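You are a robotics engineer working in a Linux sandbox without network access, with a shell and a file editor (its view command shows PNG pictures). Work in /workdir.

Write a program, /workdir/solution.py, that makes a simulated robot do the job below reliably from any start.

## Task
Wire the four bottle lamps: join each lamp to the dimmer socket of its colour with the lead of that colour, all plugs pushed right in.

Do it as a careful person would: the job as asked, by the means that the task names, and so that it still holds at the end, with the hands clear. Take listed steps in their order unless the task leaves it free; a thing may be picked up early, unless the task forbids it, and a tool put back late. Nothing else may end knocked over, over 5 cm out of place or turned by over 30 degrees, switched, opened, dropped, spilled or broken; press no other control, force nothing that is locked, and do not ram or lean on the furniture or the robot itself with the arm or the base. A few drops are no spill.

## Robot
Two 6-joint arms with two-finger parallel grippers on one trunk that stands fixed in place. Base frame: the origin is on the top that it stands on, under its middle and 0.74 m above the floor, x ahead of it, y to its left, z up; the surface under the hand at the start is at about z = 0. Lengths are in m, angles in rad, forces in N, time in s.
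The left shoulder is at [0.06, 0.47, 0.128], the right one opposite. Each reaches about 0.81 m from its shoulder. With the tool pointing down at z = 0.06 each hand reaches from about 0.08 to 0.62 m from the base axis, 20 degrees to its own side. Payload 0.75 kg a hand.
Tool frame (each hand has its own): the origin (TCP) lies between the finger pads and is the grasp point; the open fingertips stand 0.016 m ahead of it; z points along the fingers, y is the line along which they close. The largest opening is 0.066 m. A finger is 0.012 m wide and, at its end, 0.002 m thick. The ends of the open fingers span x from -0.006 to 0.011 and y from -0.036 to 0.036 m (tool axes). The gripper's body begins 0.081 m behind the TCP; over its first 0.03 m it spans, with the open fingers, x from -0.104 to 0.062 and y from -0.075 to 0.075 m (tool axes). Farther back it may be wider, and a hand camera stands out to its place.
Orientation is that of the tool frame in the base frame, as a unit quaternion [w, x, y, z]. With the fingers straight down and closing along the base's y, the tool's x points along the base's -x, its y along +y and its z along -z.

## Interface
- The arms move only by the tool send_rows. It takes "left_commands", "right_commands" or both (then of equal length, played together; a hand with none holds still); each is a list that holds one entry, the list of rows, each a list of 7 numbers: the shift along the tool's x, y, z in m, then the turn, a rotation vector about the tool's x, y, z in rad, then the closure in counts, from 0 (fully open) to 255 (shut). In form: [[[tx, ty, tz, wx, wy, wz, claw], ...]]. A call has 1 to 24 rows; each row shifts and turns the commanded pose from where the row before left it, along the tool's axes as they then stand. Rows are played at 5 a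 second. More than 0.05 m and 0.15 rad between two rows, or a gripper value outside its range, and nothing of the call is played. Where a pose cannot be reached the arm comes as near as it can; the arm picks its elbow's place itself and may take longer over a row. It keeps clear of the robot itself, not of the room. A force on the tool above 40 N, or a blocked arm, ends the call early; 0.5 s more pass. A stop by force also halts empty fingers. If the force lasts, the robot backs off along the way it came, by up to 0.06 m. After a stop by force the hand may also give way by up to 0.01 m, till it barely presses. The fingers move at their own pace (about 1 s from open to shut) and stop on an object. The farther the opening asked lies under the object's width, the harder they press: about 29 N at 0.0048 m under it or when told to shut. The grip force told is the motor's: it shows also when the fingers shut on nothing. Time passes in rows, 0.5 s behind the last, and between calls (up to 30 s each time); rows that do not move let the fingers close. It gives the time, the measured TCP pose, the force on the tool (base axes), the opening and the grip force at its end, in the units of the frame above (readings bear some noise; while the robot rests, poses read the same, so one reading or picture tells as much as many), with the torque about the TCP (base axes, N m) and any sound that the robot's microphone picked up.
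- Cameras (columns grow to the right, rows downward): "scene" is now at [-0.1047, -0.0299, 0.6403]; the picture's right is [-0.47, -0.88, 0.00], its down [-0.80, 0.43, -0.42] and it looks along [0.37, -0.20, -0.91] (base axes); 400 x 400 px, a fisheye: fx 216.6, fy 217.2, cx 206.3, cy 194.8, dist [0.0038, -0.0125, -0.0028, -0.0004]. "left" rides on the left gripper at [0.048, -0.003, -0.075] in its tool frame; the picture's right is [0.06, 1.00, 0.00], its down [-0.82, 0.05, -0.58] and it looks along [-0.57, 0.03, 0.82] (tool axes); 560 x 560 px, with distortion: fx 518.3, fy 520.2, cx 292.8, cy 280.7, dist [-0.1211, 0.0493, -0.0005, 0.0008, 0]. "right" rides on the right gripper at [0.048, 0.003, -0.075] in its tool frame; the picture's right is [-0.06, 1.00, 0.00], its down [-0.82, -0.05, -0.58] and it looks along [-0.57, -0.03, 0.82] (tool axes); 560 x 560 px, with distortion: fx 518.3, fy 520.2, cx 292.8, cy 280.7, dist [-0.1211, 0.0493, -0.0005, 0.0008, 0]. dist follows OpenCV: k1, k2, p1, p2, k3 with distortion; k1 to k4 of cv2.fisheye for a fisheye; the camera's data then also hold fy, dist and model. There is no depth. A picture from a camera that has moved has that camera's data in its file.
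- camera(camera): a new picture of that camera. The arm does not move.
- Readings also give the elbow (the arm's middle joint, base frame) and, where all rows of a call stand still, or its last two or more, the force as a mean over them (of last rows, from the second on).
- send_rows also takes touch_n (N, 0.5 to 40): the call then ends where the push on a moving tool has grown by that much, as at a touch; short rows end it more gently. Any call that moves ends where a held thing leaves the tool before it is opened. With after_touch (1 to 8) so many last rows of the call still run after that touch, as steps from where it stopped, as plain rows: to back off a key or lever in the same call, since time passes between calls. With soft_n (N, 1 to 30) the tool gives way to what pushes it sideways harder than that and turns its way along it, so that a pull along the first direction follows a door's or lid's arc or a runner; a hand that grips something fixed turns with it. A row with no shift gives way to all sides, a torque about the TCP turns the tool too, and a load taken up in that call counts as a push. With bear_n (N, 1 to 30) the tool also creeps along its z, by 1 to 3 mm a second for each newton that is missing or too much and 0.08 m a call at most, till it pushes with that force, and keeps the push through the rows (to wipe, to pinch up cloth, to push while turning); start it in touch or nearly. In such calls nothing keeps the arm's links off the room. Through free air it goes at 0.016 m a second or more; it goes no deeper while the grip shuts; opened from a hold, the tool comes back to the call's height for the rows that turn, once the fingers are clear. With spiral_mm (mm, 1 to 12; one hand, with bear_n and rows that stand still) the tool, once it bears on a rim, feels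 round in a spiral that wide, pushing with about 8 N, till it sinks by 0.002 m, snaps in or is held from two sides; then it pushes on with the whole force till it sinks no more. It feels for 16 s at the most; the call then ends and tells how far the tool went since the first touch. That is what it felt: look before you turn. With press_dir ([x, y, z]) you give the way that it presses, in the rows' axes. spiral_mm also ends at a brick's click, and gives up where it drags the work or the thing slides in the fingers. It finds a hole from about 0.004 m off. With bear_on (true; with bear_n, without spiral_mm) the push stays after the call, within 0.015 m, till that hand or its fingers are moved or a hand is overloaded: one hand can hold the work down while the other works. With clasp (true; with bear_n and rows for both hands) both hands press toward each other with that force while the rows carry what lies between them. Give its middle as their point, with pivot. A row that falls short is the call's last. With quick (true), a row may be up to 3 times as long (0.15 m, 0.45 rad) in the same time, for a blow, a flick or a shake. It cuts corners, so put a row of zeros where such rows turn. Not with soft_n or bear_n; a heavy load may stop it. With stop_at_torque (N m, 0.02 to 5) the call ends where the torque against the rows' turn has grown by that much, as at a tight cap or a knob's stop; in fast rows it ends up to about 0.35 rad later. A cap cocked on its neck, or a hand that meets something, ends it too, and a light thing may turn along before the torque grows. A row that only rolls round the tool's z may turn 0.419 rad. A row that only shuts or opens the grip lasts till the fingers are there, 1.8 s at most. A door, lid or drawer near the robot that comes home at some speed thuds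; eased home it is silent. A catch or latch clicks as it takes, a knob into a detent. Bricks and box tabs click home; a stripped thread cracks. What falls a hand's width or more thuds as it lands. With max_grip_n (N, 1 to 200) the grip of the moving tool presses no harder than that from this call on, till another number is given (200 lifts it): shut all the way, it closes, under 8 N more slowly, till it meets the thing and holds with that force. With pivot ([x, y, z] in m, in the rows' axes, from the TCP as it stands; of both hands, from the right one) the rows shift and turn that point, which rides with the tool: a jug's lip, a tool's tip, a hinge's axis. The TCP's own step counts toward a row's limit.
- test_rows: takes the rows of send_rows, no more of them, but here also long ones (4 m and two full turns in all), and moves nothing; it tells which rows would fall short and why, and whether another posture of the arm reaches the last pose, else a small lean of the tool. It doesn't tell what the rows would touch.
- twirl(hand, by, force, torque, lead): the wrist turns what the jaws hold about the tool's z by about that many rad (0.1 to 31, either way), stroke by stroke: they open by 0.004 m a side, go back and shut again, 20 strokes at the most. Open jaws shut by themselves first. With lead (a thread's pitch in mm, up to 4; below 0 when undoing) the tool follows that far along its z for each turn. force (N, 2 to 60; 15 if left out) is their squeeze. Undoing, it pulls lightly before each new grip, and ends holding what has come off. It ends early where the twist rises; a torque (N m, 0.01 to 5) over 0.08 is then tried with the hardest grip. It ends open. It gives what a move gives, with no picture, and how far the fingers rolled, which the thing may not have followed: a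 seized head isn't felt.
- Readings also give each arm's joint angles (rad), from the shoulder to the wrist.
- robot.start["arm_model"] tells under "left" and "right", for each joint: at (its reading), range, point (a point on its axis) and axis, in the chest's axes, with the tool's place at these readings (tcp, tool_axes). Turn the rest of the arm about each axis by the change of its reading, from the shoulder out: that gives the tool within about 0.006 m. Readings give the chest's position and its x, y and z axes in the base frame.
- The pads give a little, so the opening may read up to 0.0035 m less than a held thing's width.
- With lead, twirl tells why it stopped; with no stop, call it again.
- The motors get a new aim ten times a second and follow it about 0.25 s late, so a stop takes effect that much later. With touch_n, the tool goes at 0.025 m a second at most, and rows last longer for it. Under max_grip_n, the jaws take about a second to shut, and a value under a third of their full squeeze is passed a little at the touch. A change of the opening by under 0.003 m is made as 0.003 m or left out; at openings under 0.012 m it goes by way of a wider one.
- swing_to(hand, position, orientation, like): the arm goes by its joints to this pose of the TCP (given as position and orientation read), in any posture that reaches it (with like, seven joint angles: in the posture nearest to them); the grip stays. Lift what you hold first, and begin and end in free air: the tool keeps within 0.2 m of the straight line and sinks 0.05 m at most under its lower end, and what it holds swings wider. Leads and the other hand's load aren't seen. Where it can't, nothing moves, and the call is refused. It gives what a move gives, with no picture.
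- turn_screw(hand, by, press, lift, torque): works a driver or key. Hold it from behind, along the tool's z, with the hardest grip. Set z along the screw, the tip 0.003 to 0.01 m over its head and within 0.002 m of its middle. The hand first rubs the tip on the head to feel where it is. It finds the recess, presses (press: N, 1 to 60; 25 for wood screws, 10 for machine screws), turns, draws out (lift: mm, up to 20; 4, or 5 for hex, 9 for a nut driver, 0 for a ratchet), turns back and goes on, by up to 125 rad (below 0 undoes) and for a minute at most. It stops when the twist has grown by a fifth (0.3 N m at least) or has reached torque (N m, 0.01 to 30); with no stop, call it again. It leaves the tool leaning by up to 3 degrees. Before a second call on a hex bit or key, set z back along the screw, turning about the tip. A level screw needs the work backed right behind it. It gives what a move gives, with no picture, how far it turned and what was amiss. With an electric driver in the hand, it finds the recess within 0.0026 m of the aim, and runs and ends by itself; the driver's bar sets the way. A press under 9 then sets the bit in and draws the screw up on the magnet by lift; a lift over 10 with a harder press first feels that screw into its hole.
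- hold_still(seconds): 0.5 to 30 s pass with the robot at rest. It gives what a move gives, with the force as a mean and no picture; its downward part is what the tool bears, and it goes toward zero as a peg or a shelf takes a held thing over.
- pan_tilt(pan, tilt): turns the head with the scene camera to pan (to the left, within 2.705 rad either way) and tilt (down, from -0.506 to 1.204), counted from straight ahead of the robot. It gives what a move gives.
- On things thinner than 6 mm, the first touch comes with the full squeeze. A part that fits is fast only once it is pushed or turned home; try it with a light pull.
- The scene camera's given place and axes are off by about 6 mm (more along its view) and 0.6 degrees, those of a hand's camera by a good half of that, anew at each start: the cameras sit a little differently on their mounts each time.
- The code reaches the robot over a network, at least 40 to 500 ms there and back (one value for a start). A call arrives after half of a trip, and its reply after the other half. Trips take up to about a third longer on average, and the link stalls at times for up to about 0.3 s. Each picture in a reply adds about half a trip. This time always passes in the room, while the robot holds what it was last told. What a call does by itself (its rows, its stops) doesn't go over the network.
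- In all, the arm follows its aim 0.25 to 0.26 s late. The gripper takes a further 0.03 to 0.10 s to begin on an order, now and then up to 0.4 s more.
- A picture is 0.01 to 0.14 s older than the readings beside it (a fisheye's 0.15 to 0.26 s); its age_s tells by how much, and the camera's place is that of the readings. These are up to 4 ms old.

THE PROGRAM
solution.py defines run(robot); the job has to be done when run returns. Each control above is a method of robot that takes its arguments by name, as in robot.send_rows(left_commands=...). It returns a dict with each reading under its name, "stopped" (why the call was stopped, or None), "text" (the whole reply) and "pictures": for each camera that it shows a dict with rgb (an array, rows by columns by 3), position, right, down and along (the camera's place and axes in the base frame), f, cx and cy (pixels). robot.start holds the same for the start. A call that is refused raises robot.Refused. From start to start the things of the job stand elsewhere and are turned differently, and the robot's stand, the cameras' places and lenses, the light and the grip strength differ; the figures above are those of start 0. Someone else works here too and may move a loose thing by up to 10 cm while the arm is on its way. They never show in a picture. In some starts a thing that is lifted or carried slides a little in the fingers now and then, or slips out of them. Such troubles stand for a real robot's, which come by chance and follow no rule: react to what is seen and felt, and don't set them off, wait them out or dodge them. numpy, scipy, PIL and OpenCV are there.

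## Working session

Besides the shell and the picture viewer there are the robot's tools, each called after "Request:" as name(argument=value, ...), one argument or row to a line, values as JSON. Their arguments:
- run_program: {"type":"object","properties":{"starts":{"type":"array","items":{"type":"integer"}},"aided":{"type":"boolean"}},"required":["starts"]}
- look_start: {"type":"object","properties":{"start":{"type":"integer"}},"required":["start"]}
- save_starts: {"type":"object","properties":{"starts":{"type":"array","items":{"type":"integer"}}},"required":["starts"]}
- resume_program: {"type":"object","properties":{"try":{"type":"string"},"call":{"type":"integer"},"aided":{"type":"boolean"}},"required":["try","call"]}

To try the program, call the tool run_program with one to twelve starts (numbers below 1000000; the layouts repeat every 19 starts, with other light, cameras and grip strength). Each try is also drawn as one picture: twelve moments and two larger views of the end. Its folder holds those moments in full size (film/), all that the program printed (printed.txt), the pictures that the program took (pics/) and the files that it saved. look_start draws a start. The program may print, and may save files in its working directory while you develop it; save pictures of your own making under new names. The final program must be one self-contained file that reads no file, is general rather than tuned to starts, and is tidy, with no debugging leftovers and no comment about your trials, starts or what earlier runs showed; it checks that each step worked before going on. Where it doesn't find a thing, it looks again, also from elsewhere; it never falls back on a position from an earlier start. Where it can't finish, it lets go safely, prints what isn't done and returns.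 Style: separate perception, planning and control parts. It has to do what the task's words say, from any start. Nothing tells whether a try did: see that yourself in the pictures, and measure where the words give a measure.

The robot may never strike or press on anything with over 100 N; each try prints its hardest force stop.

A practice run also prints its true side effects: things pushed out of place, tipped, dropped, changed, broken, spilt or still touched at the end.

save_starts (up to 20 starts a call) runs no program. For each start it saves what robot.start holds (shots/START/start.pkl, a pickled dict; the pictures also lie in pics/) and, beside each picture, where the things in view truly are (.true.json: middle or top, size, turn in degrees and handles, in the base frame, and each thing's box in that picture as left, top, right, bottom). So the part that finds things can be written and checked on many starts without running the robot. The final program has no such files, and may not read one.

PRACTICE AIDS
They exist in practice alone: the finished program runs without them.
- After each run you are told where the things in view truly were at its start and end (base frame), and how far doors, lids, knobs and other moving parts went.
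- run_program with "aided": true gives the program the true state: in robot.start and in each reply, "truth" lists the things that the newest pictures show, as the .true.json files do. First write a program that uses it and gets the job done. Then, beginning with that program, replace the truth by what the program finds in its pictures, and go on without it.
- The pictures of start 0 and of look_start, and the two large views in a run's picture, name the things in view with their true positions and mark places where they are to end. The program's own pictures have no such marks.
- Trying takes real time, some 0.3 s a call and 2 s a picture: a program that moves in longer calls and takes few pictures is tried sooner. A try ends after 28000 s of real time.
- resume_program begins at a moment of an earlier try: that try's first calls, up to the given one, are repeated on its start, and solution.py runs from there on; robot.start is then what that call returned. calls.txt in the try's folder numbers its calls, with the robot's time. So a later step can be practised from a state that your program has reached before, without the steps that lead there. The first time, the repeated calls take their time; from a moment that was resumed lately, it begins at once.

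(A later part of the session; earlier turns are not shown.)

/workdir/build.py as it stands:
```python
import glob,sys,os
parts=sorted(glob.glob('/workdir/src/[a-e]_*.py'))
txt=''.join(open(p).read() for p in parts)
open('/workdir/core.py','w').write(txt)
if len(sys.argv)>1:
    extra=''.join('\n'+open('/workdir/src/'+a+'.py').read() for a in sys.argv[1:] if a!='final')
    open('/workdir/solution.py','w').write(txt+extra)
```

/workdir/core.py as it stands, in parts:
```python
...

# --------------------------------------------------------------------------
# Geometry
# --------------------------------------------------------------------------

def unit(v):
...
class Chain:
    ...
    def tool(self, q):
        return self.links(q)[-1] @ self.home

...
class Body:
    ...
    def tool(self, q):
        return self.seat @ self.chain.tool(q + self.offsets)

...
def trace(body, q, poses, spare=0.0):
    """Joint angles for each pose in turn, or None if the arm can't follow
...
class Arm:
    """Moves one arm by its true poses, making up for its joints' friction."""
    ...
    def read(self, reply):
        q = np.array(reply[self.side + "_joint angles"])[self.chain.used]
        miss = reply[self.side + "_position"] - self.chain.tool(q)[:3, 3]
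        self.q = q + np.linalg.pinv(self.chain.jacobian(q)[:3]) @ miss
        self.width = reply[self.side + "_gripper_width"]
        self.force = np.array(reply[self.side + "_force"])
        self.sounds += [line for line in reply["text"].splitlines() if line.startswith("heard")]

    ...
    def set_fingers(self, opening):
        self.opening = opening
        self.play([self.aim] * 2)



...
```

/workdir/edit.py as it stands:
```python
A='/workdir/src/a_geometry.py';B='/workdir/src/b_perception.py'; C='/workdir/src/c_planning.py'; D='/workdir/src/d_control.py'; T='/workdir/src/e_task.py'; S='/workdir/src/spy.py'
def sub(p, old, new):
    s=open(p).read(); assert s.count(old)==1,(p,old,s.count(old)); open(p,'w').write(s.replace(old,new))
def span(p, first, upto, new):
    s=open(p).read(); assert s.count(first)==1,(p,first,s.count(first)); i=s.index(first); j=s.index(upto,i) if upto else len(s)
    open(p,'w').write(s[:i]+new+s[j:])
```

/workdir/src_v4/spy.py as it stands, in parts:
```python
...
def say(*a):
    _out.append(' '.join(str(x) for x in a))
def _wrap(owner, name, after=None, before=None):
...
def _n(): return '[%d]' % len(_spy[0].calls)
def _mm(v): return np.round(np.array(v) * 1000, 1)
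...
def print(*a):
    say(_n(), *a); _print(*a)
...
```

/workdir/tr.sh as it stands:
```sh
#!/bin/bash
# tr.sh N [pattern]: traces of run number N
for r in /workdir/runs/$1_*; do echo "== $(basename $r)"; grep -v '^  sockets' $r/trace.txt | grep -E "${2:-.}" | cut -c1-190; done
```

Request:
run_program(
  starts=[1039,2040,3041,4042,5043,6044,7045,8046,9047,10048,11049,12050],
)

```text
start 1039: the program ran to its end; ended at 546 s after 480 calls; force stops 0; side effects: none; picture: runs/018_start1039/film.png
truly, at the start (base frame, m): pink lead middle [0.245, 0.032, 0.003]; yellow lead middle [0.244, -0.109, 0.004]; blue lead middle [0.245, -0.106, 0.005]; blue plug middle [0.327, -0.185, 0.006], turned -114.0 degrees; green lead middle [0.216, -0.282, 0.003]; green plug middle [0.326, -0.251, 0.006], turned -99.0 degrees; green plug middle [0.31, -0.346, 0.006], turned -99.0 degrees; coin sorter leaflet middle [0.584, 0.44, 0.133], turned -90.0 degrees; sorter base middle [0.315, 0.44, 0.051], turned -90.0 degrees; pink coin tube middle [0.208, 0.44, 0.035], turned 90.0 degrees; purple coin tube middle [0.208, 0.494, 0.035], turned 90.0 degrees; green coin tube middle [0.208, 0.548, 0.035], turned 90.0 degrees; blue coin tube middle [0.208, 0.386, 0.035], turned 90.0 degrees; tube holder middle [0.208, 0.44, 0.007], turned -90.0 degrees; yellow coin tube middle [0.208, 0.332, 0.035], turned 90.0 degrees; bottle-top hopper middle [0.235, 0.225, 0.028], turned 90.0 degrees
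truly, at the end (base frame, m): pink lead middle [0.315, -0.04, 0.019]; pink plug middle [0.407, -0.142, 0.033], turned -89.0 degrees; yellow lead middle [0.314, -0.092, 0.015]; yellow plug middle [0.407, -0.025, 0.032], turned -90.0 degrees; yellow plug middle [0.407, -0.106, 0.033], turned -90.0 degrees; blue lead middle [0.32, -0.216, 0.017]; blue plug middle [0.407, -0.214, 0.032], turned -90.0 degrees; blue plug middle [0.407, -0.295, 0.032], turned -90.0 degrees; green lead middle [0.315, -0.281, 0.02]; green plug middle [0.407, -0.178, 0.033], turned -90.0 degrees; coin sorter leaflet middle [0.584, 0.44, 0.133], turned -90.0 degrees; sorter base middle [0.315, 0.44, 0.051], turned -90.0 degrees; pink coin tube middle [0.208, 0.44, 0.035], turned 90.0 degrees; purple coin tube middle [0.208, 0.494, 0.035], turned 90.0 degrees; green coin tube middle [0.208, 0.548, 0.035], turned 90.0 degrees; blue coin tube middle [0.208, 0.386, 0.035], turned 90.0 degrees
All four lamps are wired to the dimmer.

start 2040: the program ran to its end; ended at 603 s after 476 calls; force stops 0; side effects: none; picture: runs/018_start2040/film.png
truly, at the start (base frame, m): pink lead middle [0.232, 0.091, 0.004]; yellow lead middle [0.278, -0.008, 0.003]; blue lead middle [0.275, -0.286, 0.003]; blue plug middle [0.336, -0.19, 0.006], turned -57.0 degrees; blue plug middle [0.388, -0.271, 0.006], turned -58.0 degrees; green lead middle [0.244, -0.345, 0.004]; green plug middle [0.311, -0.253, 0.006], turned -59.0 degrees; green plug middle [0.357, -0.336, 0.006], turned -62.0 degrees; sorter base middle [0.315, 0.44, 0.051], turned -90.0 degrees; coin sorter leaflet middle [0.584, 0.44, 0.133], turned -90.0 degrees; pink coin tube middle [0.208, 0.44, 0.035], turned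 90.0 degrees; purple coin tube middle [0.208, 0.494, 0.035], turned 90.0 degrees; green coin tube middle [0.208, 0.548, 0.035], turned 90.0 degrees; blue coin tube middle [0.208, 0.386, 0.035], turned 90.0 degrees; tube holder middle [0.208, 0.44, 0.007], turned -90.0 degrees; yellow coin tube middle [0.208, 0.332, 0.035], turned 90.0 degrees
truly, at the end (base frame, m): pink lead middle [0.315, -0.039, 0.02]; pink plug middle [0.407, -0.142, 0.032], turned -91.0 degrees; yellow lead middle [0.306, -0.059, 0.015]; yellow plug middle [0.407, -0.025, 0.032], turned -90.0 degrees; yellow plug middle [0.407, -0.106, 0.032], turned -90.0 degrees; blue lead middle [0.305, -0.253, 0.016]; blue plug middle [0.406, -0.214, 0.032], turned -91.0 degrees; blue plug middle [0.407, -0.295, 0.032], turned -90.0 degrees; green lead middle [0.315, -0.28, 0.021]; green plug middle [0.407, -0.178, 0.032], turned -90.0 degrees; sorter base middle [0.315, 0.44, 0.051], turned -90.0 degrees; coin sorter leaflet middle [0.584, 0.44, 0.133], turned -90.0 degrees; pink coin tube middle [0.208, 0.44, 0.035], turned 90.0 degrees; purple coin tube middle [0.208, 0.494, 0.035], turned 90.0 degrees; green coin tube middle [0.208, 0.548, 0.035], turned 90.0 degrees; blue coin tube middle [0.208, 0.386, 0.035], turned 90.0 degrees
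All four lamps are wired to the dimmer.

start 3041: the program ran to its end; ended at 542 s after 410 calls; force stops 0; side effects: none; picture: runs/018_start3041/film.png
truly, at the start (base frame, m): pink lead middle [0.168, -0.032, 0.003]; yellow lead middle [0.275, -0.045, 0.003]; blue lead middle [0.215, -0.235, 0.003]; blue plug middle [0.322, -0.273, 0.006], turned -84.0 degrees; green lead middle [0.237, -0.365, 0.003]; green plug middle [0.351, -0.357, 0.006], turned -111.0 degrees; green plug middle [0.316, -0.446, 0.006], turned -111.0 degrees; sorter base middle [0.315, 0.44, 0.051], turned -90.0 degrees; coin sorter leaflet middle [0.584, 0.44, 0.133], turned -90.0 degrees; pink coin tube middle [0.208, 0.44, 0.035], turned 90.0 degrees; purple coin tube middle [0.208, 0.494, 0.035], turned 90.0 degrees; green coin tube middle [0.208, 0.548, 0.035], turned 90.0 degrees; blue coin tube middle [0.208, 0.386, 0.035], turned 90.0 degrees; tube holder middle [0.208, 0.44, 0.007], turned -90.0 degrees; yellow coin tube middle [0.208, 0.332, 0.035], turned 90.0 degrees; bottle-top hopper middle [0.235, 0.225, 0.028], turned 90.0 degrees
truly, at the end (base frame, m): pink lead middle [0.315, -0.039, 0.02]; pink plug middle [0.407, -0.142, 0.032], turned -90.0 degrees; yellow lead middle [0.305, -0.063, 0.016]; yellow plug middle [0.407, -0.025, 0.032], turned -90.0 degrees; yellow plug middle [0.407, -0.106, 0.032], turned -90.0 degrees; blue lead middle [0.305, -0.255, 0.016]; blue plug middle [0.407, -0.214, 0.032], turned -91.0 degrees; blue plug middle [0.407, -0.295, 0.032], turned -90.0 degrees; green lead middle [0.315, -0.28, 0.02]; green plug middle [0.407, -0.178, 0.032], turned -91.0 degrees; sorter base middle [0.315, 0.44, 0.051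], turned -90.0 degrees; coin sorter leaflet middle [0.584, 0.44, 0.133], turned -90.0 degrees; pink coin tube middle [0.208, 0.44, 0.035], turned 90.0 degrees; purple coin tube middle [0.208, 0.494, 0.035], turned 90.0 degrees; green coin tube middle [0.208, 0.548, 0.035], turned 90.0 degrees; blue coin tube middle [0.208, 0.386, 0.035], turned 90.0 degrees
All four lamps are wired to the dimmer.

start 4042: the program ran to its end; ended at 1169 s after 761 calls; force stops 0; side effects: none; picture: runs/018_start4042/film.png
truly, at the start (base frame, m): pink lead middle [0.167, -0.109, 0.005]; yellow lead middle [0.276, -0.072, 0.003]; blue lead middle [0.202, -0.213, 0.004]; blue plug middle [0.311, -0.213, 0.006], turned -118.0 degrees; blue plug middle [0.278, -0.304, 0.006], turned -114.0 degrees; green lead middle [0.256, -0.411, 0.003]; green plug middle [0.354, -0.353, 0.006], turned -84.0 degrees; green plug middle [0.363, -0.448, 0.006], turned -84.0 degrees; sorter base middle [0.315, 0.39, 0.051], turned -90.0 degrees; coin sorter leaflet middle [0.584, 0.39, 0.133], turned -90.0 degrees; green coin tube middle [0.208, 0.498, 0.035], turned 90.0 degrees; purple coin tube middle [0.208, 0.444, 0.035], turned 90.0 degrees; pink coin tube middle [0.208, 0.39, 0.035], turned 90.0 degrees; tube holder middle [0.208, 0.39, 0.007], turned -90.0 degrees; blue coin tube middle [0.208, 0.336, 0.035], turned 90.0 degrees; yellow coin tube middle [0.208, 0.282, 0.035], turned 90.0 degrees
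truly, at the end (base frame, m): pink lead middle [0.315, -0.094, 0.02]; pink plug middle [0.407, -0.192, 0.032], turned -90.0 degrees; yellow lead middle [0.305, -0.115, 0.015]; yellow plug middle [0.407, -0.156, 0.032], turned -90.0 degrees; blue lead middle [0.306, -0.298, 0.016]; blue plug middle [0.407, -0.264, 0.032], turned -90.0 degrees; blue plug middle [0.407, -0.345, 0.032], turned -90.0 degrees; green lead middle [0.315, -0.33, 0.021]; green plug middle [0.407, -0.228, 0.033], turned -90.0 degrees; sorter base middle [0.315, 0.39, 0.051], turned -90.0 degrees; coin sorter leaflet middle [0.584, 0.39, 0.133], turned -90.0 degrees; green coin tube middle [0.208, 0.498, 0.035], turned 90.0 degrees; purple coin tube middle [0.208, 0.444, 0.035], turned 90.0 degrees; pink coin tube middle [0.208, 0.39, 0.035], turned 90.0 degrees; tube holder middle [0.208, 0.39, 0.007], turned -90.0 degrees; blue coin tube middle [0.208, 0.336, 0.035], turned 90.0 degrees
setback: there is no free way
All four lamps are wired to the dimmer.

start 5043: the program ran to its end; ended at 475 s after 426 calls; force stops 0; side effects: none; picture: runs/018_start5043/film.png
truly, at the start (base frame, m): pink lead middle [0.287, 0.111, 0.003]; pink plug middle [0.401, 0.102, 0.006], turned -120.0 degrees; yellow lead middle [0.254, -0.207, 0.003]; yellow plug middle [0.361, -0.169, 0.006], turned -95.0 degrees; yellow plug middle [0.352, -0.265, 0.006], turned -95.0 degrees; blue lead middle [0.239, -0.249, 0.004]; blue plug middle [0.344, -0.205, 0.006], turned -92.0 degrees; blue plug middle [0.34, -0.301, 0.006], turned -92.0 degrees; green lead middle [0.273, -0.415, 0.003]; green plug middle [0.359, -0.341, 0.006], turned -74.0 degrees; green plug middle [0.385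, -0.434, 0.006], turned -74.0 degrees; sorter base middle [0.315, 0.39, 0.051], turned -90.0 degrees; coin sorter leaflet middle [0.584, 0.39, 0.133], turned -90.0 degrees; green coin tube middle [0.208, 0.498, 0.035], turned 90.0 degrees; purple coin tube middle [0.208, 0.444, 0.035], turned 90.0 degrees; pink coin tube middle [0.208, 0.39, 0.035], turned 90.0 degrees
truly, at the end (base frame, m): pink lead middle [0.315, -0.089, 0.019]; pink plug middle [0.407, -0.192, 0.032], turned -90.0 degrees; yellow lead middle [0.311, -0.143, 0.016]; yellow plug middle [0.407, -0.075, 0.032], turned -90.0 degrees; yellow plug middle [0.407, -0.156, 0.032], turned -89.0 degrees; blue lead middle [0.32, -0.264, 0.017]; blue plug middle [0.407, -0.264, 0.032], turned -90.0 degrees; blue plug middle [0.407, -0.345, 0.032], turned -90.0 degrees; green lead middle [0.314, -0.332, 0.02]; green plug middle [0.407, -0.228, 0.032], turned -89.0 degrees; green plug middle [0.406, -0.435, 0.033], turned -91.0 degrees; sorter base middle [0.315, 0.39, 0.051], turned -90.0 degrees; coin sorter leaflet middle [0.584, 0.39, 0.133], turned -90.0 degrees; green coin tube middle [0.208, 0.498, 0.035], turned 90.0 degrees; purple coin tube middle [0.208, 0.444, 0.035], turned 90.0 degrees; pink coin tube middle [0.208, 0.39, 0.035], turned 90.0 degrees
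All four lamps are wired to the dimmer.

start 6044: the program ran to its end; ended at 532 s after 478 calls; force stops 0; side effects: none; picture: runs/018_start6044/film.png
truly, at the start (base frame, m): pink lead middle [0.239, 0.023, 0.003]; yellow lead middle [0.228, -0.211, 0.004]; blue lead middle [0.233, -0.261, 0.003]; blue plug middle [0.333, -0.315, 0.006], turned -94.0 degrees; green lead middle [0.286, -0.512, 0.003]; green plug middle [0.374, -0.44, 0.006], turned -75.0 degrees; green plug middle [0.398, -0.533, 0.006], turned -75.0 degrees; sorter base middle [0.315, 0.39, 0.051], turned -90.0 degrees; coin sorter leaflet middle [0.584, 0.39, 0.133], turned -90.0 degrees; green coin tube middle [0.208, 0.498, 0.035], turned 90.0 degrees; purple coin tube middle [0.208, 0.444, 0.035], turned 90.0 degrees; pink coin tube middle [0.208, 0.39, 0.035], turned 90.0 degrees; tube holder middle [0.208, 0.39, 0.007], turned -90.0 degrees; blue coin tube middle [0.208, 0.336, 0.035], turned 90.0 degrees; yellow coin tube middle [0.208, 0.282, 0.035], turned 90.0 degrees; bottle-top hopper middle [0.235, 0.175, 0.028], turned 90.0 degrees
truly, at the end (base frame, m): pink lead middle [0.315, -0.088, 0.019]; pink plug middle [0.407, -0.192, 0.032], turned -90.0 degrees; yellow lead middle [0.305, -0.111, 0.017]; yellow plug middle [0.407, -0.075, 0.032], turned -90.0 degrees; yellow plug middle [0.407, -0.156, 0.032], turned -91.0 degrees; blue lead middle [0.305, -0.304, 0.016]; blue plug middle [0.407, -0.264, 0.032], turned -91.0 degrees; blue plug middle [0.406, -0.345, 0.033], turned -90.0 degrees; green lead middle [0.315, -0.331, 0.021]; green plug middle [0.407, -0.228, 0.032], turned -90.0 degrees; sorter base middle [0.315, 0.39, 0.051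], turned -90.0 degrees; coin sorter leaflet middle [0.584, 0.39, 0.133], turned -90.0 degrees; green coin tube middle [0.208, 0.498, 0.035], turned 90.0 degrees; purple coin tube middle [0.208, 0.444, 0.035], turned 90.0 degrees; pink coin tube middle [0.208, 0.39, 0.035], turned 90.0 degrees; tube holder middle [0.208, 0.39, 0.007], turned -90.0 degrees
All four lamps are wired to the dimmer.

start 7045: the program ran to its end; ended at 574 s after 422 calls; force stops 0; side effects: none; picture: runs/018_start7045/film.png
truly, at the start (base frame, m): pink lead middle [0.268, -0.006, 0.003]; yellow lead middle [0.204, -0.255, 0.004]; yellow plug middle [0.307, -0.271, 0.006], turned -68.0 degrees; blue lead middle [0.255, -0.259, 0.003]; blue plug middle [0.366, -0.237, 0.006], turned -107.0 degrees; blue plug middle [0.341, -0.338, 0.006], turned -107.0 degrees; green lead middle [0.239, -0.506, 0.003]; green plug middle [0.307, -0.414, 0.006], turned -62.0 degrees; green plug middle [0.352, -0.499, 0.006], turned -62.0 degrees; coin sorter leaflet middle [0.584, 0.39, 0.133], turned -90.0 degrees; sorter base middle [0.315, 0.39, 0.051], turned -90.0 degrees; green coin tube middle [0.208, 0.498, 0.035], turned 90.0 degrees; purple coin tube middle [0.208, 0.444, 0.035], turned 90.0 degrees; pink coin tube middle [0.208, 0.39, 0.035], turned 90.0 degrees; tube holder middle [0.208, 0.39, 0.007], turned -90.0 degrees; blue coin tube middle [0.208, 0.336, 0.035], turned 90.0 degrees
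truly, at the end (base frame, m): pink lead middle [0.315, -0.089, 0.019]; pink plug middle [0.407, -0.192, 0.032], turned -91.0 degrees; yellow lead middle [0.305, -0.11, 0.017]; yellow plug middle [0.407, -0.075, 0.032], turned -90.0 degrees; yellow plug middle [0.407, -0.156, 0.032], turned -91.0 degrees; blue lead middle [0.304, -0.306, 0.017]; blue plug middle [0.406, -0.264, 0.032], turned -90.0 degrees; blue plug middle [0.406, -0.345, 0.033], turned -90.0 degrees; green lead middle [0.314, -0.33, 0.022]; green plug middle [0.407, -0.228, 0.033], turned -90.0 degrees; coin sorter leaflet middle [0.584, 0.39, 0.133], turned -90.0 degrees; sorter base middle [0.315, 0.39, 0.051], turned -90.0 degrees; green coin tube middle [0.208, 0.498, 0.035], turned 90.0 degrees; purple coin tube middle [0.208, 0.444, 0.035], turned 90.0 degrees; pink coin tube middle [0.208, 0.39, 0.035], turned 90.0 degrees; tube holder middle [0.208, 0.39, 0.007], turned -90.0 degrees
All four lamps are wired to the dimmer.

start 8046: the program ran to its end; ended at 618 s after 483 calls; force stops 0; side effects: none; picture: runs/018_start8046/film.png
truly, at the start (base frame, m): pink lead middle [0.165, 0.008, 0.003]; yellow lead middle [0.249, -0.157, 0.004]; yellow plug middle [0.344, -0.091, 0.006], turned -76.0 degrees; yellow plug middle [0.355, -0.173, 0.007], turned -72.0 degrees; blue lead middle [0.261, -0.241, 0.004]; blue plug middle [0.37, -0.237, 0.006], turned -112.0 degrees; blue plug middle [0.346, -0.318, 0.006], turned -111.0 degrees; green lead middle [0.343, -0.425, 0.003]; green plug middle [0.452, -0.391, 0.006], turned -98.0 degrees; sorter base middle [0.315, 0.39, 0.051], turned -90.0 degrees; coin sorter leaflet middle [0.584, 0.39, 0.133], turned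 -90.0 degrees; green coin tube middle [0.208, 0.498, 0.035], turned 90.0 degrees; purple coin tube middle [0.208, 0.444, 0.035], turned 90.0 degrees; pink coin tube middle [0.208, 0.39, 0.035], turned 90.0 degrees; tube holder middle [0.208, 0.39, 0.007], turned -90.0 degrees; blue coin tube middle [0.208, 0.336, 0.035], turned 90.0 degrees
truly, at the end (base frame, m): pink lead middle [0.315, -0.089, 0.02]; pink plug middle [0.406, -0.192, 0.033], turned -91.0 degrees; yellow lead middle [0.312, -0.144, 0.017]; yellow plug middle [0.407, -0.075, 0.032], turned -90.0 degrees; yellow plug middle [0.407, -0.156, 0.032], turned -90.0 degrees; blue lead middle [0.319, -0.265, 0.019]; blue plug middle [0.407, -0.264, 0.032], turned -91.0 degrees; blue plug middle [0.406, -0.345, 0.033], turned -91.0 degrees; green lead middle [0.314, -0.332, 0.023]; green plug middle [0.406, -0.228, 0.032], turned -89.0 degrees; sorter base middle [0.315, 0.39, 0.051], turned -90.0 degrees; coin sorter leaflet middle [0.584, 0.39, 0.133], turned -90.0 degrees; green coin tube middle [0.208, 0.498, 0.035], turned 90.0 degrees; purple coin tube middle [0.208, 0.444, 0.035], turned 90.0 degrees; pink coin tube middle [0.208, 0.39, 0.035], turned 90.0 degrees; tube holder middle [0.208, 0.39, 0.007], turned -90.0 degrees
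All four lamps are wired to the dimmer.

start 9047: the program ran to its end; ended at 614 s after 525 calls; force stops 0; side effects: none; picture: runs/018_start9047/film.png
truly, at the start (base frame, m): pink lead middle [0.185, -0.024, 0.003]; yellow lead middle [0.198, -0.143, 0.004]; blue lead middle [0.27, -0.198, 0.003]; blue plug middle [0.369, -0.254, 0.006], turned -94.0 degrees; green lead middle [0.316, -0.359, 0.003]; green plug middle [0.428, -0.34, 0.006], turned -105.0 degrees; green plug middle [0.403, -0.432, 0.006], turned -105.0 degrees; coin sorter leaflet middle [0.584, 0.44, 0.133], turned -90.0 degrees; sorter base middle [0.315, 0.44, 0.051], turned -90.0 degrees; pink coin tube middle [0.208, 0.44, 0.035], turned 90.0 degrees; purple coin tube middle [0.208, 0.494, 0.035], turned 90.0 degrees; green coin tube middle [0.208, 0.548, 0.035], turned 90.0 degrees; blue coin tube middle [0.208, 0.386, 0.035], turned 90.0 degrees; tube holder middle [0.208, 0.44, 0.007], turned -90.0 degrees; yellow coin tube middle [0.208, 0.332, 0.035], turned 90.0 degrees; bottle-top hopper middle [0.235, 0.225, 0.028], turned 90.0 degrees
truly, at the end (base frame, m): pink lead middle [0.315, -0.039, 0.021]; pink plug middle [0.406, -0.142, 0.033], turned -90.0 degrees; yellow lead middle [0.304, -0.065, 0.017]; yellow plug middle [0.407, -0.025, 0.032], turned -90.0 degrees; yellow plug middle [0.406, -0.106, 0.033], turned -90.0 degrees; blue lead middle [0.305, -0.25, 0.017]; blue plug middle [0.406, -0.214, 0.033], turned -91.0 degrees; blue plug middle [0.406, -0.295, 0.033], turned -91.0 degrees; green lead middle [0.314, -0.282, 0.022]; green plug middle [0.407, -0.178, 0.033], turned -89.0 degrees; coin sorter leaflet middle [0.584, 0.44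, 0.133], turned -90.0 degrees; sorter base middle [0.315, 0.44, 0.051], turned -90.0 degrees; pink coin tube middle [0.208, 0.44, 0.035], turned 90.0 degrees; purple coin tube middle [0.208, 0.494, 0.035], turned 90.0 degrees; green coin tube middle [0.208, 0.548, 0.035], turned 90.0 degrees; blue coin tube middle [0.208, 0.386, 0.035], turned 90.0 degrees
All four lamps are wired to the dimmer.

start 10048: the program ran to its end; ended at 601 s after 553 calls; force stops 0; side effects: none; picture: runs/018_start10048/film.png
truly, at the start (base frame, m): pink lead middle [0.287, -0.025, 0.003]; yellow lead middle [0.199, -0.185, 0.003]; blue lead middle [0.275, -0.369, 0.003]; blue plug middle [0.379, -0.323, 0.006], turned -91.0 degrees; blue plug middle [0.378, -0.419, 0.006], turned -91.0 degrees; green lead middle [0.249, -0.317, 0.004]; green plug middle [0.359, -0.279, 0.006], turned -98.0 degrees; green plug middle [0.346, -0.374, 0.006], turned -98.0 degrees; coin sorter leaflet middle [0.584, 0.39, 0.133], turned -90.0 degrees; sorter base middle [0.315, 0.39, 0.051], turned -90.0 degrees; green coin tube middle [0.208, 0.498, 0.035], turned 90.0 degrees; purple coin tube middle [0.208, 0.444, 0.035], turned 90.0 degrees; pink coin tube middle [0.208, 0.39, 0.035], turned 90.0 degrees; tube holder middle [0.208, 0.39, 0.007], turned -90.0 degrees; blue coin tube middle [0.208, 0.336, 0.035], turned 90.0 degrees; yellow coin tube middle [0.208, 0.282, 0.035], turned 90.0 degrees
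truly, at the end (base frame, m): pink lead middle [0.315, -0.089, 0.021]; pink plug middle [0.407, -0.192, 0.032], turned -90.0 degrees; yellow lead middle [0.305, -0.113, 0.016]; yellow plug middle [0.407, -0.075, 0.032], turned -90.0 degrees; yellow plug middle [0.407, -0.156, 0.032], turned -90.0 degrees; blue lead middle [0.306, -0.313, 0.014]; blue plug middle [0.407, -0.264, 0.033], turned -90.0 degrees; blue plug middle [0.406, -0.345, 0.031], turned -89.0 degrees; green lead middle [0.315, -0.332, 0.02]; green plug middle [0.407, -0.228, 0.032], turned -90.0 degrees; coin sorter leaflet middle [0.584, 0.39, 0.133], turned -90.0 degrees; sorter base middle [0.315, 0.39, 0.051], turned -90.0 degrees; green coin tube middle [0.208, 0.498, 0.035], turned 90.0 degrees; purple coin tube middle [0.208, 0.444, 0.035], turned 90.0 degrees; pink coin tube middle [0.208, 0.39, 0.035], turned 90.0 degrees; tube holder middle [0.208, 0.39, 0.007], turned -90.0 degrees
All four lamps are wired to the dimmer.

start 11049: the program ran to its end; ended at 539 s after 464 calls; force stops 0; side effects: none; picture: runs/018_start11049/film.png
truly, at the start (base frame, m): pink lead middle [0.21, 0.057, 0.003]; yellow lead middle [0.273, -0.136, 0.003]; yellow plug middle [0.38, -0.176, 0.006], turned -86.0 degrees; blue lead middle [0.249, -0.283, 0.003]; blue plug middle [0.35, -0.229, 0.006], turned -87.0 degrees; blue plug middle [0.355, -0.324, 0.006], turned -87.0 degrees; green lead middle [0.141, -0.283, 0.003]; green plug middle [0.254, -0.272, 0.006], turned -109.0 degrees; sorter base middle [0.315, 0.39, 0.051], turned -90.0 degrees; coin sorter leaflet middle [0.584, 0.39, 0.133], turned -90.0 degrees; green coin tube middle [0.208, 0.498, 0.035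], turned 90.0 degrees; purple coin tube middle [0.208, 0.444, 0.035], turned 90.0 degrees; pink coin tube middle [0.208, 0.39, 0.035], turned 90.0 degrees; tube holder middle [0.208, 0.39, 0.007], turned -90.0 degrees; blue coin tube middle [0.208, 0.336, 0.035], turned 90.0 degrees; yellow coin tube middle [0.208, 0.282, 0.035], turned 90.0 degrees
truly, at the end (base frame, m): pink lead middle [0.315, -0.087, 0.018]; pink plug middle [0.407, -0.192, 0.032], turned -91.0 degrees; yellow lead middle [0.314, -0.092, 0.018]; yellow plug middle [0.407, -0.075, 0.032], turned -90.0 degrees; yellow plug middle [0.407, -0.156, 0.032], turned -89.0 degrees; blue lead middle [0.305, -0.3, 0.016]; blue plug middle [0.407, -0.264, 0.032], turned -90.0 degrees; blue plug middle [0.407, -0.345, 0.032], turned -90.0 degrees; green lead middle [0.315, -0.331, 0.02]; green plug middle [0.407, -0.228, 0.032], turned -90.0 degrees; sorter base middle [0.315, 0.39, 0.051], turned -90.0 degrees; coin sorter leaflet middle [0.584, 0.39, 0.133], turned -90.0 degrees; green coin tube middle [0.208, 0.498, 0.035], turned 90.0 degrees; purple coin tube middle [0.208, 0.444, 0.035], turned 90.0 degrees; pink coin tube middle [0.208, 0.39, 0.035], turned 90.0 degrees; tube holder middle [0.208, 0.39, 0.007], turned -90.0 degrees
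All four lamps are wired to the dimmer.

start 12050: the program ran to its end; ended at 656 s after 549 calls; force stops 0; side effects: none; picture: runs/018_start12050/film.png
truly, at the start (base frame, m): pink lead middle [0.209, -0.062, 0.003]; yellow lead middle [0.227, -0.205, 0.003]; yellow plug middle [0.315, -0.278, 0.006], turned -105.0 degrees; blue lead middle [0.268, -0.4, 0.003]; blue plug middle [0.345, -0.323, 0.006], turned -73.0 degrees; blue plug middle [0.386, -0.409, 0.006], turned -71.0 degrees; green lead middle [0.259, -0.422, 0.004]; green plug middle [0.363, -0.364, 0.006], turned -83.0 degrees; green plug middle [0.36, -0.459, 0.006], turned -81.0 degrees; coin sorter leaflet middle [0.584, 0.39, 0.133], turned -90.0 degrees; sorter base middle [0.315, 0.39, 0.051], turned -90.0 degrees; green coin tube middle [0.208, 0.498, 0.035], turned 90.0 degrees; purple coin tube middle [0.208, 0.444, 0.035], turned 90.0 degrees; pink coin tube middle [0.208, 0.39, 0.035], turned 90.0 degrees; tube holder middle [0.208, 0.39, 0.007], turned -90.0 degrees; blue coin tube middle [0.208, 0.336, 0.035], turned 90.0 degrees
truly, at the end (base frame, m): pink lead middle [0.315, -0.089, 0.019]; pink plug middle [0.407, -0.192, 0.032], turned -91.0 degrees; yellow lead middle [0.305, -0.113, 0.016]; yellow plug middle [0.407, -0.075, 0.032], turned -90.0 degrees; yellow plug middle [0.407, -0.156, 0.032], turned -90.0 degrees; blue lead middle [0.306, -0.292, 0.018]; blue plug middle [0.407, -0.264, 0.032], turned -91.0 degrees; blue plug middle [0.406, -0.345, 0.033], turned -89.0 degrees; green lead middle [0.315, -0.331, 0.017]; green plug middle [0.407, -0.228, 0.032], turned -90.0 degrees; green plug middle [0.406, -0.435, 0.033], turned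 -90.0 degrees; coin sorter leaflet middle [0.584, 0.39, 0.133], turned -90.0 degrees; sorter base middle [0.315, 0.39, 0.051], turned -90.0 degrees; green coin tube middle [0.208, 0.498, 0.035], turned 90.0 degrees; purple coin tube middle [0.208, 0.444, 0.035], turned 90.0 degrees; pink coin tube middle [0.208, 0.39, 0.035], turned 90.0 degrees
All four lamps are wired to the dimmer.
```

```bash
cd /workdir && ./tr.sh 018 'setback|gave|FAIL|DRAW|None|NO STEP|cpu|not done|Error|ARM|sockets 8' | cut -c1-200; echo; grep -E 'ends|STEP|setback|sockets|FAIL' runs/018_start4042/trace.txt | cut -c1-170
```

```text
== 018_start10048
[551] sockets 8 g:-2.0 b:1.6 p:0.1 y:-0.2 g:0.1 b:-0.4 p:0.8 y:0.1 []
cpu 68 s; sounds []
== 018_start1039
[478] sockets 8 g:-0.3 g:-1.1 b:-0.1 b:-0.2 p:-0.4 y:-0.6 p:0.2 y:-0.1 []
cpu 55 s; sounds []
== 018_start11049
[462] sockets 8 g:-0.7 b:0.3 b:-0.6 p:0.4 y:-0.2 g:-0.1 p:-0.2 y:0.4 []
cpu 50 s; sounds []
== 018_start12050
[547] sockets 8 g:0.3 b:0.1 p:0.6 y:-0.0 g:0.1 b:0.1 y:0.6 p:1.3 []
cpu 72 s; sounds []
== 018_start2040
[474] sockets 8 g:-0.3 b:0.6 p:0.4 y:-0.1 g:-0.1 b:0.4 p:-1.3 y:-0.7 []
cpu 63 s; sounds []
== 018_start3041
[408] sockets 8 g:-0.3 b:-0.4 b:-0.9 p:-0.2 y:-0.9 g:-0.4 p:1.3 y:0.3 []
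cpu 41 s; sounds []
== 018_start4042
  [533] push FAIL roll 24 [-2.4  1.   0.5] -> [12.4  0.1  4. ] 8 12 19 23 27
  [553] push FAIL roll 24 [-1.3 -0.1  0.7] -> [14.1  0.1  5.1] 6 10 15 23 24 35
[557] setback: there is no free way
[759] sockets 8 g:-0.3 b:0.6 p:0.4 g:-0.9 b:-0.2 y:0.1 y:-0.0 p:0.3 []
cpu 98 s; sounds []
== 018_start5043
[424] sockets 8 g:-1.1 b:-0.1 p:-0.4 y:0.2 g:-0.6 b:-0.2 p:-0.7 y:0.1 []
cpu 58 s; sounds []
== 018_start6044
[476] sockets 8 g:-1.0 b:-0.2 b:0.1 p:-0.2 y:-0.5 y:-0.2 g:0.1 p:0.3 []
cpu 53 s; sounds []
== 018_start7045
[420] sockets 8 g:-0.7 b:-0.1 p:0.1 y:-0.2 g:-0.1 b:0.6 y:1.1 p:0.8 []
cpu 44 s; sounds []
== 018_start8046
[481] sockets 8 g:-0.7 b:-0.1 p:-0.6 y:-0.8 g:0.1 b:-0.4 y:-0.1 p:-0.7 []
cpu 54 s; sounds []
== 018_start9047
[523] sockets 8 g:-0.7 b:-1.4 b:-0.9 p:-0.6 y:-0.9 g:-1.9 y:0.0 p:0.9 []
cpu 65 s; sounds []

  sockets gl 0.1,-225.4 bl -0.1,-135.3 pd -0.2,18.0 gd -0.2,-18.1 bd -0.3,-54.1 yl 0.1,135.3 yd -0.0,54.1 pl -0.0,225.4
[47] sockets 0  []
[47] ends pd(260,-145,8) pl(263,-65,-8) yd(380,-89,15) yl(356,4,15) gl(360,-444,6) gd(349,-349,6) bl(274,-300,-24) bd(304,-208,-27) under:
  STEP pink dimmer plug run 0.00 open 26 tilt 30 flip 0 cost 0.00 turn 0 [-2.  0.] [ 260.1 -144.8]
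[93] sockets 1 p:0.3 []
[93] ends pl(277,-51,36) yd(380,-89,15) yl(357,4,15) gl(360,-444,6) gd(349,-349,6) bl(274,-300,-30) bd(340,-240,-29) under:
  STEP yellow dimmer plug run 0.00 open 26 tilt 40 flip 0 cost 0.00 turn 0 [-2.  0.] [380.2 -89.1]
[138] sockets 2 p:0.6 y:-0.3 []
[138] ends pl(286,-40,47) yl(359,5,17) gl(359,-444,6) gd(349,-348,6) bl(274,-299,-30) bd(340,-240,-31) under:
  STEP yellow lamp plug run 0.00 open 26 tilt 40 flip 0 cost 0.00 turn 0 [-2.  0.] [359.3   4.9]
[182] sockets 3 p:-0.1 y:0.1 y:-0.0 []
[182] ends pl(295,-31,55) gl(359,-444,6) gd(349,-349,6) bl(274,-300,-30) bd(340,-240,-30) under: pl
  STEP pink lamp MOVE run 0.13 open 18 tilt 15 flip 0 cost 0.00 turn 0 [0. 0.] [ 217.2 -134. ] -> [ 174.4 -119.6]
[215] sockets 3 p:0.6 y:-0.2 y:-0.5 []
[215] ends pl(282,-66,33) gl(359,-444,6) gd(349,-349,6) bl(274,-300,-31) bd(326,-237,-33) under: pl
  STEP pink lamp MOVE run 0.11 open 18 tilt 15 flip 0 cost 0.00 turn 0 [0. 0.] [ 197.5 -135.4] -> [ 288.8 -213.5]
[249] sockets 3 p:0.6 y:0.1 y:-0.2 []
[249] ends pl(318,-128,42) gl(359,-444,6) gd(349,-349,6) bl(274,-301,-28) bd(323,-267,-51) under: pl bd
  STEP blue dimmer MOVE run 0.06 open 18 tilt 15 flip 0 cost 0.00 turn 0 [0. 0.] [ 285.2 -219.5] -> [ 290.8 -326.4]
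[283] sockets 3 p:0.3 y:0.1 y:-0.8 []
[283] ends pl(313,-122,42) gl(359,-445,6) gd(350,-350,12) bl(302,-347,-6) bd(348,-314,2) under: bl
  STEP pink lamp plug run 0.00 open 30 tilt 40 flip 0 cost 0.10 turn -12 [-2.  0.] [ 313.2 -121.6]
[330] sockets 4 p:-0.6 y:-0.2 y:-0.3 p:0.2 []
[330] ends gl(359,-444,6) gd(350,-350,10) bl(272,-291,-61) bd(324,-243,-53) under:
  STEP blue lamp plug run 0.00 open 26 tilt 40 flip 0 cost 0.00 turn 0 [-2.  0.] [ 272.4 -291.3]
[378] sockets 5 b:0.3 p:0.6 y:0.1 y:-0.2 p:0.3 []
[378] ends gl(360,-444,6) gd(350,-350,10) bd(384,-213,-43) under: gd bd
  STEP green dimmer MOVE run 0.04 open 18 tilt 15 flip 0 cost 0.00 turn 0 [0. 0.] [ 310.6 -356.4] -> [ 288.6 -347.4]
[410] sockets 5 b:0.4 p:0.3 y:0.3 y:-0.8 p:0.3 []
[410] ends gl(358,-443,-2) gd(329,-365,-21) bd(384,-213,-43) under: bd
  STEP blue dimmer MOVE run 0.14 open 18 tilt 15 flip 0 cost 0.00 turn 0 [0. 0.] [ 263.1 -189.6] -> [ 209.8 -281.4]
[444] sockets 5 b:-0.2 p:0.6 y:0.3 y:-0.0 p:0.3 []
[444] ends gl(358,-443,-2) gd(330,-365,-19) bd(289,-176,58) under: gd bd
  STEP green dimmer MOVE run 0.14 open 18 tilt 0 flip 0 cost 0.04 turn 0 [0. 0.] [ 196.4 -352.9] -> [ 172. -204.]
[476] sockets 5 b:0.3 p:0.6 y:0.4 y:-0.2 p:0.3 []
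[476] ends gl(277,-383,-39) gd(292,-264,-36) bd(295,-168,60) under: bd
  STEP blue dimmer MOVE run 0.04 open 18 tilt 15 flip 0 cost 0.00 turn 0 [0. 0.] [ 276.3 -203.5] -> [ 282.1 -217.2]
[508] sockets 5 b:-0.1 p:0.9 y:0.1 y:-0.8 p:0.3 []
[508] ends gl(274,-386,-20) gd(296,-265,-16) bd(319,-205,32) under: bd
  STEP green lamp plug run 0.00 open 26 tilt 30 flip 0 cost 0.00 turn 0 [-2.  0.] [ 274.1 -385.9]
  [533] push FAIL roll 24 [-2.4  1.   0.5] -> [12.4  0.1  4. ] 8 12 19 23 27
  [553] push FAIL roll 24 [-1.3 -0.1  0.7] -> [14.1  0.1  5.1] 6 10 15 23 24 35
[557] setback: there is no free way
[584] sockets 5 b:0.4 p:0.6 y:-0.1 y:0.2 p:0.3 []
[584] ends gl(261,-384,-18) gd(299,-263,7) bd(322,-207,46) under: bd
  STEP blue dimmer plug run 0.00 open 26 tilt 20 flip 0 cost 0.10 turn 0 [-2.  0.] [ 322.4 -206.6]
[630] sockets 6 b:0.9 p:0.9 b:-0.4 y:0.1 y:-0.5 p:0.3 []
[630] ends gl(261,-384,-17) gd(298,-263,2) under: gd
  STEP green dimmer MOVE run 0.08 open 18 tilt 15 flip 1 cost 0.00 turn 0 [0. 0.] [ 218.  -262.1] -> [ 198.3 -144.1]
[664] sockets 6 b:0.3 p:0.6 b:-0.7 y:0.3 y:-0.3 p:0.3 []
[664] ends gl(244,-352,-49) gd(276,-166,-10) under: gd
  STEP green lamp plug run 0.00 open 26 tilt 40 flip 0 cost 0.00 turn 0 [-2.  0.] [ 244.4 -352.1]
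[710] sockets 7 g:-0.2 b:0.6 p:0.9 b:-0.7 y:0.4 y:-0.2 p:0.3 []
[710] ends gd(280,-182,66) under: gd
  STEP green dimmer plug run 0.00 open 26 tilt 20 flip 0 cost 0.10 turn 0 [-2.  0.] [ 280.1 -182.3]
[759] sockets 8 g:-0.3 b:0.6 p:0.4 g:-0.9 b:-0.2 y:0.1 y:-0.0 p:0.3 []
```

```bash
cd /workdir && cat src/weak.py; python3 - <<'E'
import glob,re
import numpy as np
for p in sorted(glob.glob('runs/01[6-8]_start*/trace.txt')):
    L=open(p).read().splitlines()
    for a,b in zip(L,L[1:]):
        if 'took' in a and 'held' in b:
            v=[float(x) for x in re.findall(r'-?\d+\.\d*',b)]
            if 'None' in b or np.linalg.norm(v[:3])>2.5 or abs(v[3])>7 or abs(v[4])>4: print(p[5:-10],a.strip(),'|',b.strip())
        if 'refind' in b:
            v=[float(x) for x in re.findall(r'-?\d+\.\d*',b)]
            if 'None' in b or np.linalg.norm(v[:2])>4: print(p[5:-10],b.strip())
E
```

```text
_ins = Job.insert
def _weak(job, *a):
    job.PUSHES = (0, 4, 4)
    try: return _ins(job, *a) or False
    finally: del job.PUSHES
Job.insert = _weak
Job.MOST_STEPS = 9
017_start28 [405] took w 10.6 f 32 fz 0 miss [-1.2 -0.7 -1. ] | [411] held [ 2.4 -0.4 -2.5] [-7.8  0.3] q0.71
```

```bash
cd /workdir && cat > src/slip.py <<'E'
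_rng = np.random.default_rng()
_left = [3]
_follow = Arm.follow
_carry = [False]
def _slipping(arm, path, learn=True, check=False):
    if _carry[0] and _left[0] and arm.opening == 0 and arm.width > 0.008 and _rng.random() < (0.22 if len(path) > 1 else 0.05):
        k = int(_rng.integers(0, len(path)))
        if k: _follow(arm, path[:k], False)
        _left[0] -= 1
        say('  ' + _n(), 'SLIP at', _mm(arm.tool[:3, 3]))
        arm.set_fingers(0.017); arm.set_fingers(0.0)
        path = path[k:]
    _follow(arm, path, learn, check)
Arm.follow = _slipping
def _on(*a): _carry[0] = True
def _off(*a): _carry[0] = False
_wrap(Job, 'pick_up', _on)
_wrap(Job, 'let_go', None, _off)
_wrap(Job, 'release', None, _off)
_wrap(Job, 'push_home', None, _off)
E
python3 - <<'E'
from edit import *
sub(T,"""

# --------------------------------------------------------------------------
# The job""","""
# --------------------------------------------------------------------------
# The job""")
s=open(D).read(); open(D,'w').write("\n"+s)
E
python3 build.py dev spy slip && python3 - <<'E'
import re
t=open('/workdir/core.py').read()
for m in re.finditer(r'(\n*)# -{20,}\n# (\w.*)\n# -{20,}(\n*)',t): print(len(m.group(1)),m.group(2),len(m.group(3)))
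E
```

```text
3 Geometry 2
3 Perception 2
3 Planning 2
3 Control 2
3 The job 2
```

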